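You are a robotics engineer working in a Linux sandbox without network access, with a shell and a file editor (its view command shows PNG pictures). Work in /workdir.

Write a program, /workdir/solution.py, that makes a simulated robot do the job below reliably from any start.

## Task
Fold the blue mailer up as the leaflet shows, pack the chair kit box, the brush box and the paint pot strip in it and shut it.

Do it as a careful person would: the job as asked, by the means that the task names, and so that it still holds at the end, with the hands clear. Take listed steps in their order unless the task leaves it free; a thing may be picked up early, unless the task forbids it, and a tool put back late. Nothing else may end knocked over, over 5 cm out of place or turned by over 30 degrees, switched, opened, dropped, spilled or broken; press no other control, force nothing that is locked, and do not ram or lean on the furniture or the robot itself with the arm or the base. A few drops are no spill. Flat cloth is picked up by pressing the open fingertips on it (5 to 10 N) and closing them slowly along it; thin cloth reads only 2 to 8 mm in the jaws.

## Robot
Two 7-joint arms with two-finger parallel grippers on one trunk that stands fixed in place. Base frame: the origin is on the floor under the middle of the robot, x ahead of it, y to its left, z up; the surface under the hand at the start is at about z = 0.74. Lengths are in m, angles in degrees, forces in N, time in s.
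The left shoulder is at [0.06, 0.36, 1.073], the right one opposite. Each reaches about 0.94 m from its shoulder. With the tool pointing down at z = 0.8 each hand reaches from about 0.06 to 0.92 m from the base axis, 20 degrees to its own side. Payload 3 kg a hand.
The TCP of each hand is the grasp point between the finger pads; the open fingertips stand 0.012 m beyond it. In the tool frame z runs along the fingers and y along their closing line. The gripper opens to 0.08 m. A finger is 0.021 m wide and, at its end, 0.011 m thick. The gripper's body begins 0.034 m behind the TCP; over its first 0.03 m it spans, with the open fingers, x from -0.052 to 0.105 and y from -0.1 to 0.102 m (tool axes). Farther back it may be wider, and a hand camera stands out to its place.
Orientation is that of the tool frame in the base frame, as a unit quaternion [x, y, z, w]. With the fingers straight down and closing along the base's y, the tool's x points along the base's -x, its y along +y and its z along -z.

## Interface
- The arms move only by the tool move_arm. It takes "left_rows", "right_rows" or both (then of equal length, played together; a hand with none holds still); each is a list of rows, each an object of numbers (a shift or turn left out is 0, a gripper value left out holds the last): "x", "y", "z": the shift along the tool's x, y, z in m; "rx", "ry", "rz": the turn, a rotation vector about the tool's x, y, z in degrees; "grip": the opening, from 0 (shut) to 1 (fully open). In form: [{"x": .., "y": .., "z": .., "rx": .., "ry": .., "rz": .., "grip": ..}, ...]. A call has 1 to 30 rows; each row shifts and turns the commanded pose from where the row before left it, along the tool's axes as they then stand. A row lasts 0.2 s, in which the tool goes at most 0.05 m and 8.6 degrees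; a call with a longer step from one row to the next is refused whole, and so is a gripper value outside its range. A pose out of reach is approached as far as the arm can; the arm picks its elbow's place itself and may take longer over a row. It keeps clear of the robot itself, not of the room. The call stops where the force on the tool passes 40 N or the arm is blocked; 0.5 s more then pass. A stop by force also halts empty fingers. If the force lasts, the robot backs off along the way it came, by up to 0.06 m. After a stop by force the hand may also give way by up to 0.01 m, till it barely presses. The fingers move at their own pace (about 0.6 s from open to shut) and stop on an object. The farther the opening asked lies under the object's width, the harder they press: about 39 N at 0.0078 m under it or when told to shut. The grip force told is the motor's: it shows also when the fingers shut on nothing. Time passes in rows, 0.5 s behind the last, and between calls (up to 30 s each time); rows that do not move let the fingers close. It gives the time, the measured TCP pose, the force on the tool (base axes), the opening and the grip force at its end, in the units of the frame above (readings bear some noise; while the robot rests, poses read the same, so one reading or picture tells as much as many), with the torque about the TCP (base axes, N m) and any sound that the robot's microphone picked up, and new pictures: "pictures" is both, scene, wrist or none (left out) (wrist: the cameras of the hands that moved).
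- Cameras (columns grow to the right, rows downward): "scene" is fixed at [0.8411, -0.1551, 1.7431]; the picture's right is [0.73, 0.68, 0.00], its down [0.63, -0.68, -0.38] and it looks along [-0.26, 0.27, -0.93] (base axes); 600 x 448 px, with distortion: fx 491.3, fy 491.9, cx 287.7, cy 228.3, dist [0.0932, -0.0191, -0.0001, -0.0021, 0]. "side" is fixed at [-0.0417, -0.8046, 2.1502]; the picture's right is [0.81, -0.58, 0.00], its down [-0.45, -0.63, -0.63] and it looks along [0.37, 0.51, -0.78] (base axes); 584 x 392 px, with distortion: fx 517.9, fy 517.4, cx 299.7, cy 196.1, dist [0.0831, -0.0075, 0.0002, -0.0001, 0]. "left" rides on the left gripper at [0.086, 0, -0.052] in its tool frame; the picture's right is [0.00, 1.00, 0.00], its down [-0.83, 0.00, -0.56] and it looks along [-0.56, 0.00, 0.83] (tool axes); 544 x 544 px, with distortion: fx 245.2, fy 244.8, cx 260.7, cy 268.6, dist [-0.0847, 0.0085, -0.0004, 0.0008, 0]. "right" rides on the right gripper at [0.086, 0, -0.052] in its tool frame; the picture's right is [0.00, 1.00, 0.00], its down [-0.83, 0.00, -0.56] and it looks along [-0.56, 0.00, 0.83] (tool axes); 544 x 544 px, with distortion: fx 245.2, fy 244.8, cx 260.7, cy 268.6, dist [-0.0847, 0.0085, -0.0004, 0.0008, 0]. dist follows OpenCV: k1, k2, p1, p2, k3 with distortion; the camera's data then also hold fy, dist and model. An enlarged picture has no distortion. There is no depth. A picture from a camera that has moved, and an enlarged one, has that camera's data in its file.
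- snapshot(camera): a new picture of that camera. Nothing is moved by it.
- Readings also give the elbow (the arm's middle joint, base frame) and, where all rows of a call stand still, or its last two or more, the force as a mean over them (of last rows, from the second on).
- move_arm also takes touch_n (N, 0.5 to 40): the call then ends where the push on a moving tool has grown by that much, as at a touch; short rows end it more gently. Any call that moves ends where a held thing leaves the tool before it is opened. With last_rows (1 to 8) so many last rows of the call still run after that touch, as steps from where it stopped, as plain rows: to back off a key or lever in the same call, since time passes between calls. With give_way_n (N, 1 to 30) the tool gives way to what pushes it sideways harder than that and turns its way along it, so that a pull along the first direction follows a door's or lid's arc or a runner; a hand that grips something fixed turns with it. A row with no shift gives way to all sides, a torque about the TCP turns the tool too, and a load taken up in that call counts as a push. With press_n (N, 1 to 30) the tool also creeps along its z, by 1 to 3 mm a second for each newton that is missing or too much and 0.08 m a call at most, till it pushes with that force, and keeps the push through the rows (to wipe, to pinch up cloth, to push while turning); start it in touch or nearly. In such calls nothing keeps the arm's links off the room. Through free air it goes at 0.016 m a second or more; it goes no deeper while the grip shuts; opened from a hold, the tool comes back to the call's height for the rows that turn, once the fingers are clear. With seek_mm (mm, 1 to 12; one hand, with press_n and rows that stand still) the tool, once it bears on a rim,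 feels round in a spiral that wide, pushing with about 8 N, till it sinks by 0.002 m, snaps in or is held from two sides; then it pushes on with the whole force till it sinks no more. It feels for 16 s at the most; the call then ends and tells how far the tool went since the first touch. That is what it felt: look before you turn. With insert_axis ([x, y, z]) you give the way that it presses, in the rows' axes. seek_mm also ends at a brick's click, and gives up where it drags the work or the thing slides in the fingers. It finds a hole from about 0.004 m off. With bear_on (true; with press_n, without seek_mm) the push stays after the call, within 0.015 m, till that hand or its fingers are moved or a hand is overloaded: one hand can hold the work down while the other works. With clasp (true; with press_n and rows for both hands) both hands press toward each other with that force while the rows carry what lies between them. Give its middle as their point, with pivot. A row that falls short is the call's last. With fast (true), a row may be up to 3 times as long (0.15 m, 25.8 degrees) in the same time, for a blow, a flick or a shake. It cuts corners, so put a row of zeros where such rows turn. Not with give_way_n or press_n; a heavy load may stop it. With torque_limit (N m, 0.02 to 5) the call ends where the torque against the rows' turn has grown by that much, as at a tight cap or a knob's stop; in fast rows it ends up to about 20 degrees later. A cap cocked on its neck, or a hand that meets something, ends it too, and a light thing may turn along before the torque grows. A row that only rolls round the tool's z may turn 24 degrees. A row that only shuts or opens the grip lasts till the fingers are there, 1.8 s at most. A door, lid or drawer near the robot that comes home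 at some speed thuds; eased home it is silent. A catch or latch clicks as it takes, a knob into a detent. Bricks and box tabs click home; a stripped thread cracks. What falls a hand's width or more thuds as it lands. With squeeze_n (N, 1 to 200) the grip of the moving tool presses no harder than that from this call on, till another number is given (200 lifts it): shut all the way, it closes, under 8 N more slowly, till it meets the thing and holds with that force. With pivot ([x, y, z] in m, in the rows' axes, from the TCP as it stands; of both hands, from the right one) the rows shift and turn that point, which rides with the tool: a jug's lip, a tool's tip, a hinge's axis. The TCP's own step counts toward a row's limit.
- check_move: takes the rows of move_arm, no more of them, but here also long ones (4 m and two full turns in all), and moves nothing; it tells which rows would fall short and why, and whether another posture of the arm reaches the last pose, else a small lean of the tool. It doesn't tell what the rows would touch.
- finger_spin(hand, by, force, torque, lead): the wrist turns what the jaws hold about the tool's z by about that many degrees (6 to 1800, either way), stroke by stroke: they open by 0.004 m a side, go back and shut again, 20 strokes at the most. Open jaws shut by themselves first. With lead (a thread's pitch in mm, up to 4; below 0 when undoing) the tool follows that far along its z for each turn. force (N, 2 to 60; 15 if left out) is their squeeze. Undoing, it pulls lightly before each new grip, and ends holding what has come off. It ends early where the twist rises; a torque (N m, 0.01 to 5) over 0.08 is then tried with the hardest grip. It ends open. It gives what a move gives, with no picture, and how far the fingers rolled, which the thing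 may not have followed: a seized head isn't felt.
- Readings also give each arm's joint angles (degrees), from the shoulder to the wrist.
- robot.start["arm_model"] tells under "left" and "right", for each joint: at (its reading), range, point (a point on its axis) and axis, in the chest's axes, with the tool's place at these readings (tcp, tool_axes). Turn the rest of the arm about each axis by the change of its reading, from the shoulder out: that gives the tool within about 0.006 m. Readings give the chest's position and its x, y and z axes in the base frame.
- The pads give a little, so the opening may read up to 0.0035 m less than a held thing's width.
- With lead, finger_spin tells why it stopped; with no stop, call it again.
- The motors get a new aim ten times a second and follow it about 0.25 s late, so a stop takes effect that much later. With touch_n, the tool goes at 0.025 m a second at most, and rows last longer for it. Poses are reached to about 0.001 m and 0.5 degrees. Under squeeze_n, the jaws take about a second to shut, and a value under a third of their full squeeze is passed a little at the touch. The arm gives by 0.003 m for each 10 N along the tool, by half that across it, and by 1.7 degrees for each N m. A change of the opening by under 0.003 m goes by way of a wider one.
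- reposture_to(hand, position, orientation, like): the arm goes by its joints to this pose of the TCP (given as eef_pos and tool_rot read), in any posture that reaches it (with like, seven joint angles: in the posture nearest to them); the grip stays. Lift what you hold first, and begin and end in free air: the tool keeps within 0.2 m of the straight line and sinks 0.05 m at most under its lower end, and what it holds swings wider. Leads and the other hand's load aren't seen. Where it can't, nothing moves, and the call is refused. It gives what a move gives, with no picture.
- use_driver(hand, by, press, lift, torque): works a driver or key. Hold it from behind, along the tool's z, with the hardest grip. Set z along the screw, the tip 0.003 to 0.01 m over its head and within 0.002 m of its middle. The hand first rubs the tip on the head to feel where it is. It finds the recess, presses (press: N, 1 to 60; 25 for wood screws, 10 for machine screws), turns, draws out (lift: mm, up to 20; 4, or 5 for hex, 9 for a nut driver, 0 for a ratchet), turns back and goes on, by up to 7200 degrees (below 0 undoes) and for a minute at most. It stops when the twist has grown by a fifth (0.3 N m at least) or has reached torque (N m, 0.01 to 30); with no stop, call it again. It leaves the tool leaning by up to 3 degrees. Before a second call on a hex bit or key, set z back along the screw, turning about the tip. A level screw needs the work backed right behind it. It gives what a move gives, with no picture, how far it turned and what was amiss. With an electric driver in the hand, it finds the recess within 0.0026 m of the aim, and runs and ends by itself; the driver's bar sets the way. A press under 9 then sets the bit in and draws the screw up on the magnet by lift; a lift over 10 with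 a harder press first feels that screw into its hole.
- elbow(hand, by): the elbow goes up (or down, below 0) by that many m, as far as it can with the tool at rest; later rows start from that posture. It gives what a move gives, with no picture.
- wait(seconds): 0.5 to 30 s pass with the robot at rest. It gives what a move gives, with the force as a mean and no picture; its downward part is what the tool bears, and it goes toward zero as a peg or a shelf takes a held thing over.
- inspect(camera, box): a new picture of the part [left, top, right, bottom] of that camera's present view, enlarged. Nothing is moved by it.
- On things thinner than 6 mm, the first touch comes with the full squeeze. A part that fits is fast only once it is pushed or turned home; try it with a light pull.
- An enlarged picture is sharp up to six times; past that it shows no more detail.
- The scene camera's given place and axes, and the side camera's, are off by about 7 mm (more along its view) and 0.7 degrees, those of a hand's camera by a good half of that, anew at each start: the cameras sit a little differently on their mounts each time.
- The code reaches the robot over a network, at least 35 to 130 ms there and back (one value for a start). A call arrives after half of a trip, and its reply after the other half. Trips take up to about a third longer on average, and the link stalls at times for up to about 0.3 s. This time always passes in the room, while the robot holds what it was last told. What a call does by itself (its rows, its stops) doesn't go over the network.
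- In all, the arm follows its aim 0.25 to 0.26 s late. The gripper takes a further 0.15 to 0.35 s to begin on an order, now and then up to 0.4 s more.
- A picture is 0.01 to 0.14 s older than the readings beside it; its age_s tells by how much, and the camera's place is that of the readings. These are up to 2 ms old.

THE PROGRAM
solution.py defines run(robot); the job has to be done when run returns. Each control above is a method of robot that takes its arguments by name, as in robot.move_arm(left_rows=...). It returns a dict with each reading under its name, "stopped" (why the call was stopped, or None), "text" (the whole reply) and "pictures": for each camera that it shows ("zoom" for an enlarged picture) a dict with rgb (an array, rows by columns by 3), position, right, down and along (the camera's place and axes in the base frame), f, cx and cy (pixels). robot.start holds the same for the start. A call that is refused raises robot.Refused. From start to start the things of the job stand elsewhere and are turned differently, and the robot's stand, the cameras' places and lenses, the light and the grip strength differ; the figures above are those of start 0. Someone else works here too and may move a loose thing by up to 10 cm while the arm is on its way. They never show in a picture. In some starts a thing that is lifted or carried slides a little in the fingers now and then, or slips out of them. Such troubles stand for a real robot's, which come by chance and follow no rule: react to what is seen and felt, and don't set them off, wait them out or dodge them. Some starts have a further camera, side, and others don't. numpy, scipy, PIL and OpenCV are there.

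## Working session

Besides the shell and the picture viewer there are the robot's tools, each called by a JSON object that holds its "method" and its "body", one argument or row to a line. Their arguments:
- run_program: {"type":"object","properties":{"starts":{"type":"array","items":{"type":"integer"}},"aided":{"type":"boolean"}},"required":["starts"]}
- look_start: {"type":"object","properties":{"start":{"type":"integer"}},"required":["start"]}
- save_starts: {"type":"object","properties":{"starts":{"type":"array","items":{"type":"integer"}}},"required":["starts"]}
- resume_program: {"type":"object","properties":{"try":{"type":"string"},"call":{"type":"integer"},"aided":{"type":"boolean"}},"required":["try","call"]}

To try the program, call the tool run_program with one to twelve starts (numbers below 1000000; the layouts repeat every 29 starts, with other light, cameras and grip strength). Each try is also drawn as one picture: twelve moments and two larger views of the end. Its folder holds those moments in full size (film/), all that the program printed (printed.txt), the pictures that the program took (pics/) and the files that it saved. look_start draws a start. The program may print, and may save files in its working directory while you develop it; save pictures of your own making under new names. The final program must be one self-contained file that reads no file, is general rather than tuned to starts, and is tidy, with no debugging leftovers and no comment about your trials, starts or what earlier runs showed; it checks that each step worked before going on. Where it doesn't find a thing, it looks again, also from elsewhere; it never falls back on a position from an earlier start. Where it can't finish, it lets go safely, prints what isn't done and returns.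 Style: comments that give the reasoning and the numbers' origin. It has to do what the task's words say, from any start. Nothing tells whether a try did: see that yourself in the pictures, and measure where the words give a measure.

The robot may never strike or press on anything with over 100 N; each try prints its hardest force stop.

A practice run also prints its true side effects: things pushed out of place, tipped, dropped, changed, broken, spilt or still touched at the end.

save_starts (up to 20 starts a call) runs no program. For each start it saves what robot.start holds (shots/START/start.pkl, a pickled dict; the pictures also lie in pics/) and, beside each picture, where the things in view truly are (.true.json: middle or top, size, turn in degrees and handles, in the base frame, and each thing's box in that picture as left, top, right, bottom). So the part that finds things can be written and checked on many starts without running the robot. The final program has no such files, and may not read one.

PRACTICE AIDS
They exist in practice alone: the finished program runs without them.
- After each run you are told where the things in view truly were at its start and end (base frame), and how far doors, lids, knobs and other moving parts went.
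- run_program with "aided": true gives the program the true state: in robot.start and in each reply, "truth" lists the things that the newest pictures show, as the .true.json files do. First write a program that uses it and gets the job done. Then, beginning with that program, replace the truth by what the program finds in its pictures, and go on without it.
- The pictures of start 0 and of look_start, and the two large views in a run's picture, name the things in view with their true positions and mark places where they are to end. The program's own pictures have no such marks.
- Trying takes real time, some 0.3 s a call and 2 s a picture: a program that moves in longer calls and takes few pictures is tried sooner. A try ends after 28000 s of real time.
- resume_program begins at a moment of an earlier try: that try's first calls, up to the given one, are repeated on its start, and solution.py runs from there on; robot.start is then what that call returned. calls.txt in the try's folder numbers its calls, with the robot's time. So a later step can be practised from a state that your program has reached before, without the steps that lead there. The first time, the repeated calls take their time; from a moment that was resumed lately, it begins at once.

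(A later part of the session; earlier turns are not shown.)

View /workdir/tmp/end101.png

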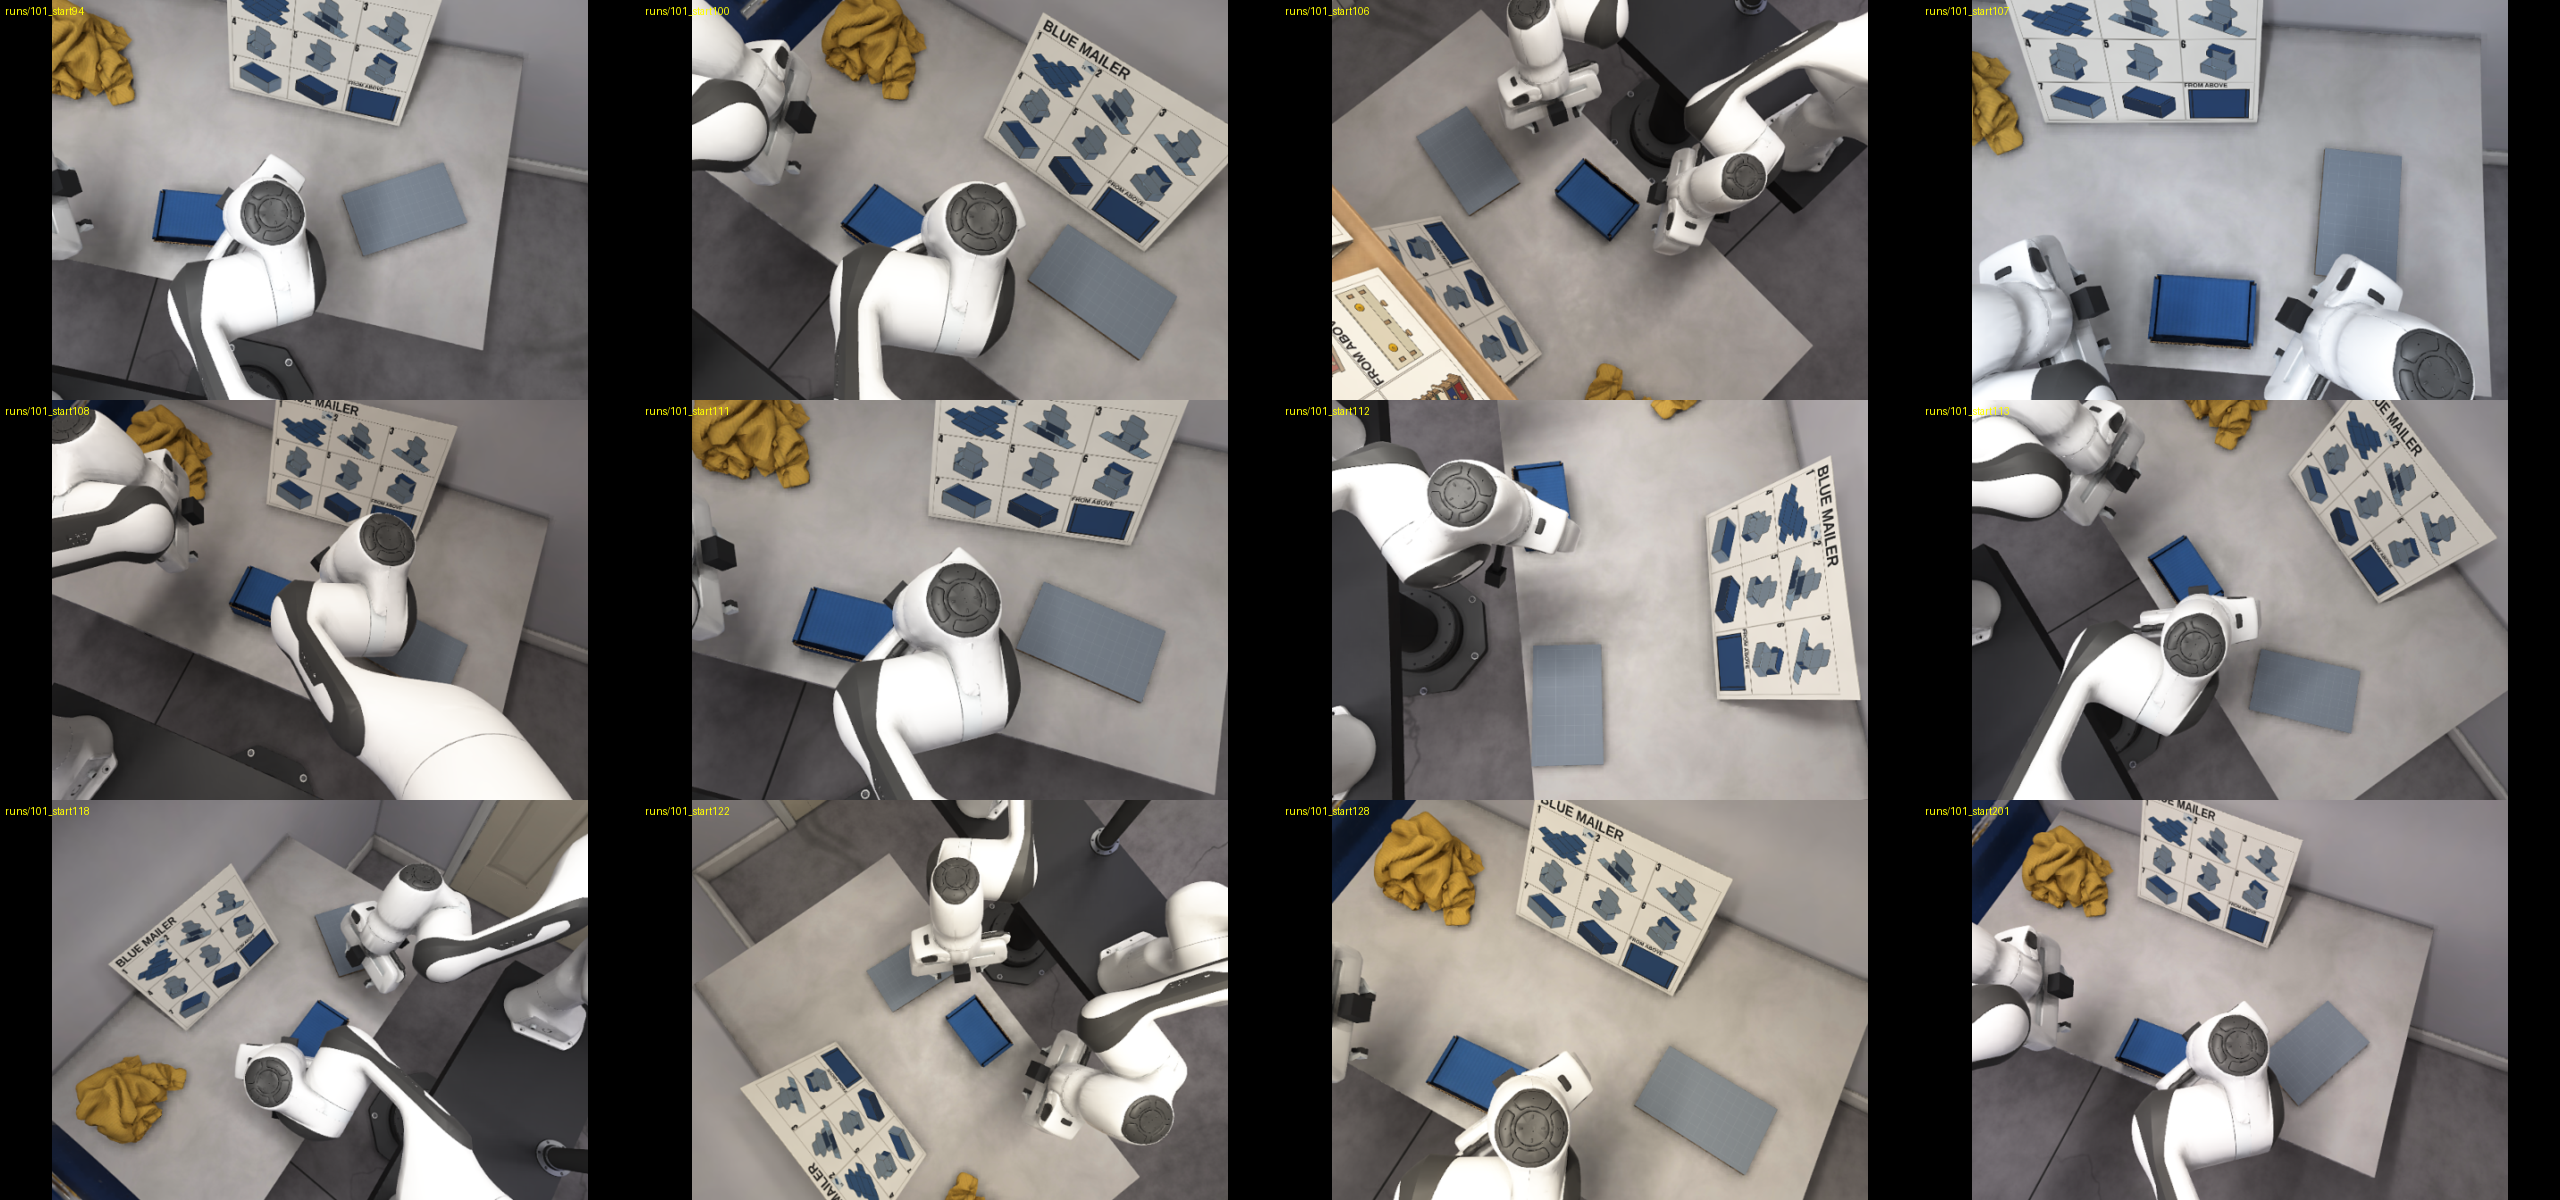

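View /workdir/runs/101_start122/film.png

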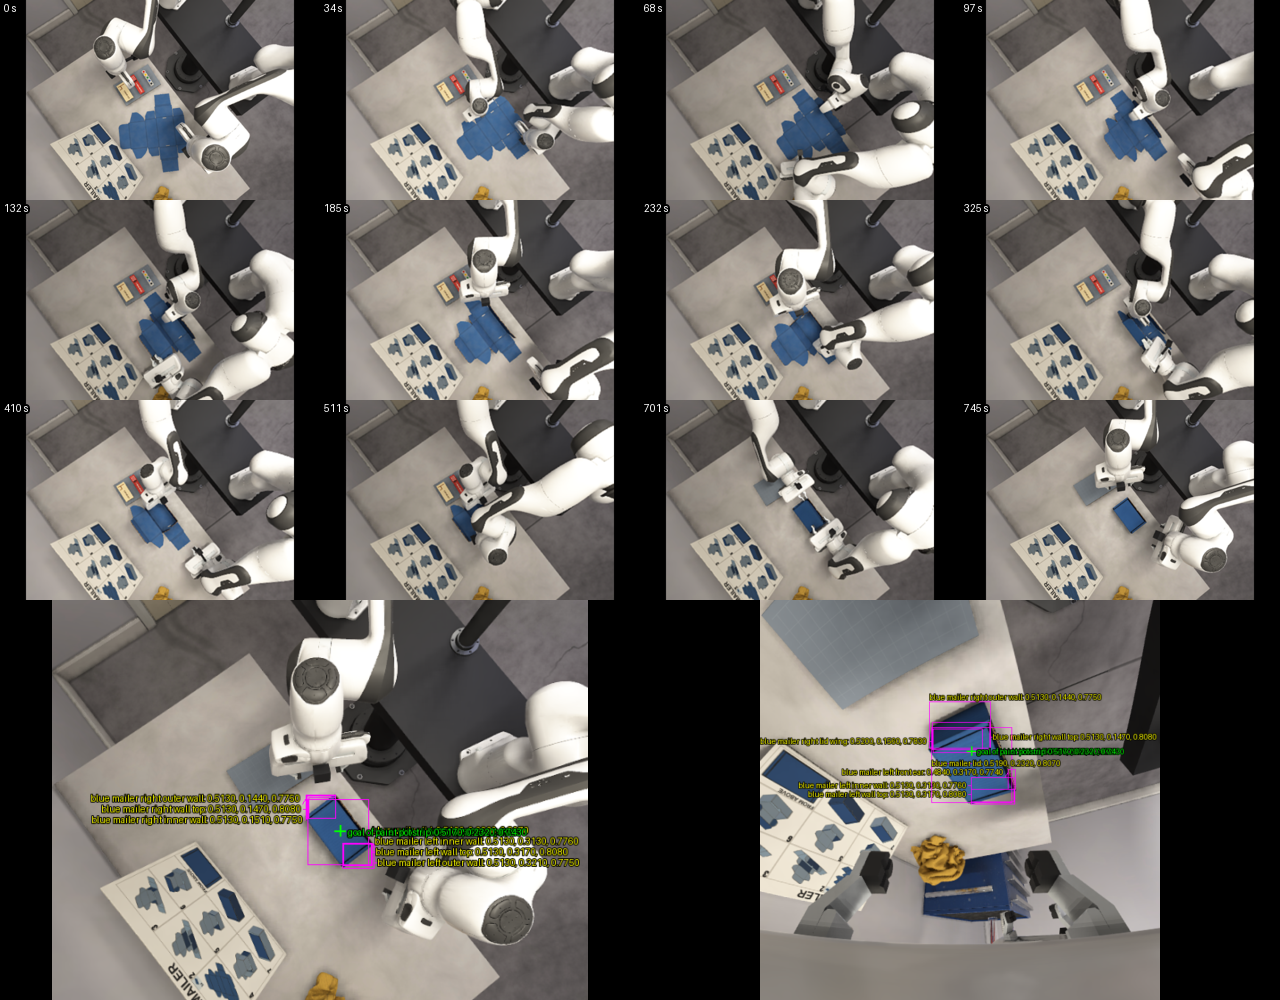

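```bash
cd /workdir; python3 -m py_compile solution.py && echo compiles; grep -nE "open\(|pickle|np\.load|imread|imwrite|\.save\(|truth|TODO|DEBUG|environ" solution.py; echo ---; grep -nE "^import|^from" solution.py; echo ---; grep -niE "#.*\b(trial|run [0-9]|start [0-9]|earlier run|practice)\b" solution.py; echo ---; for d in runs/101_start*; do cmp -s $d/solution.py solution.py && echo -n "same "; echo "$d: $(tail -n 2 $d/printed.txt | tr '\n' '|')"; done; echo ---; cat runs/101_start113/printed.txt | tail -25; echo; head -12 runs/101_start94/printed.txt
```

```text
compiles
---
12:import contextlib
13:import itertools
14:import re
16:import cv2
17:import numpy as np
18:from scipy import ndimage, sparse
19:from scipy.optimize import least_squares
20:from scipy.sparse.csgraph import dijkstra
21:from scipy.spatial.transform import Rotation
---
---
same runs/101_start100: The mailer is folded, packed and shut.|
same runs/101_start106: The mailer is folded, packed and shut.|
same runs/101_start107: The mailer is folded, packed and shut.|
same runs/101_start108: The mailer is folded, packed and shut.|
same runs/101_start111: Sliding the blank: a fingertip has caught.|The mailer is folded, packed and shut.|
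same runs/101_start112: The mailer is folded, packed and shut.|
same runs/101_start113: Packing: the brush box lay too near to another thing.|The mailer is folded, packed and shut.|
same runs/101_start118: The mailer is folded, packed and shut.|
same runs/101_start122: The mailer is folded, packed and shut.|
same runs/101_start128: The mailer is folded, packed and shut.|
same runs/101_start201: The mailer is folded, packed and shut.|
same runs/101_start94: Sliding the blank: stopped in row 15 (left hand): the force on the tool passed its limit at 40 N (the readings are from after the stop); the commanded pose is now the measured one.|The mailer is folded, packed and shut.|
---
Packing: the brush box has slipped out.
Packing: the brush box lay too near to another thing.
The mailer is folded, packed and shut.

Sliding the blank: stopped in row 15 (left hand): the force on the tool passed its limit at 40 N (the readings are from after the stop); the commanded pose is now the measured one.
The mailer is folded, packed and shut.
```

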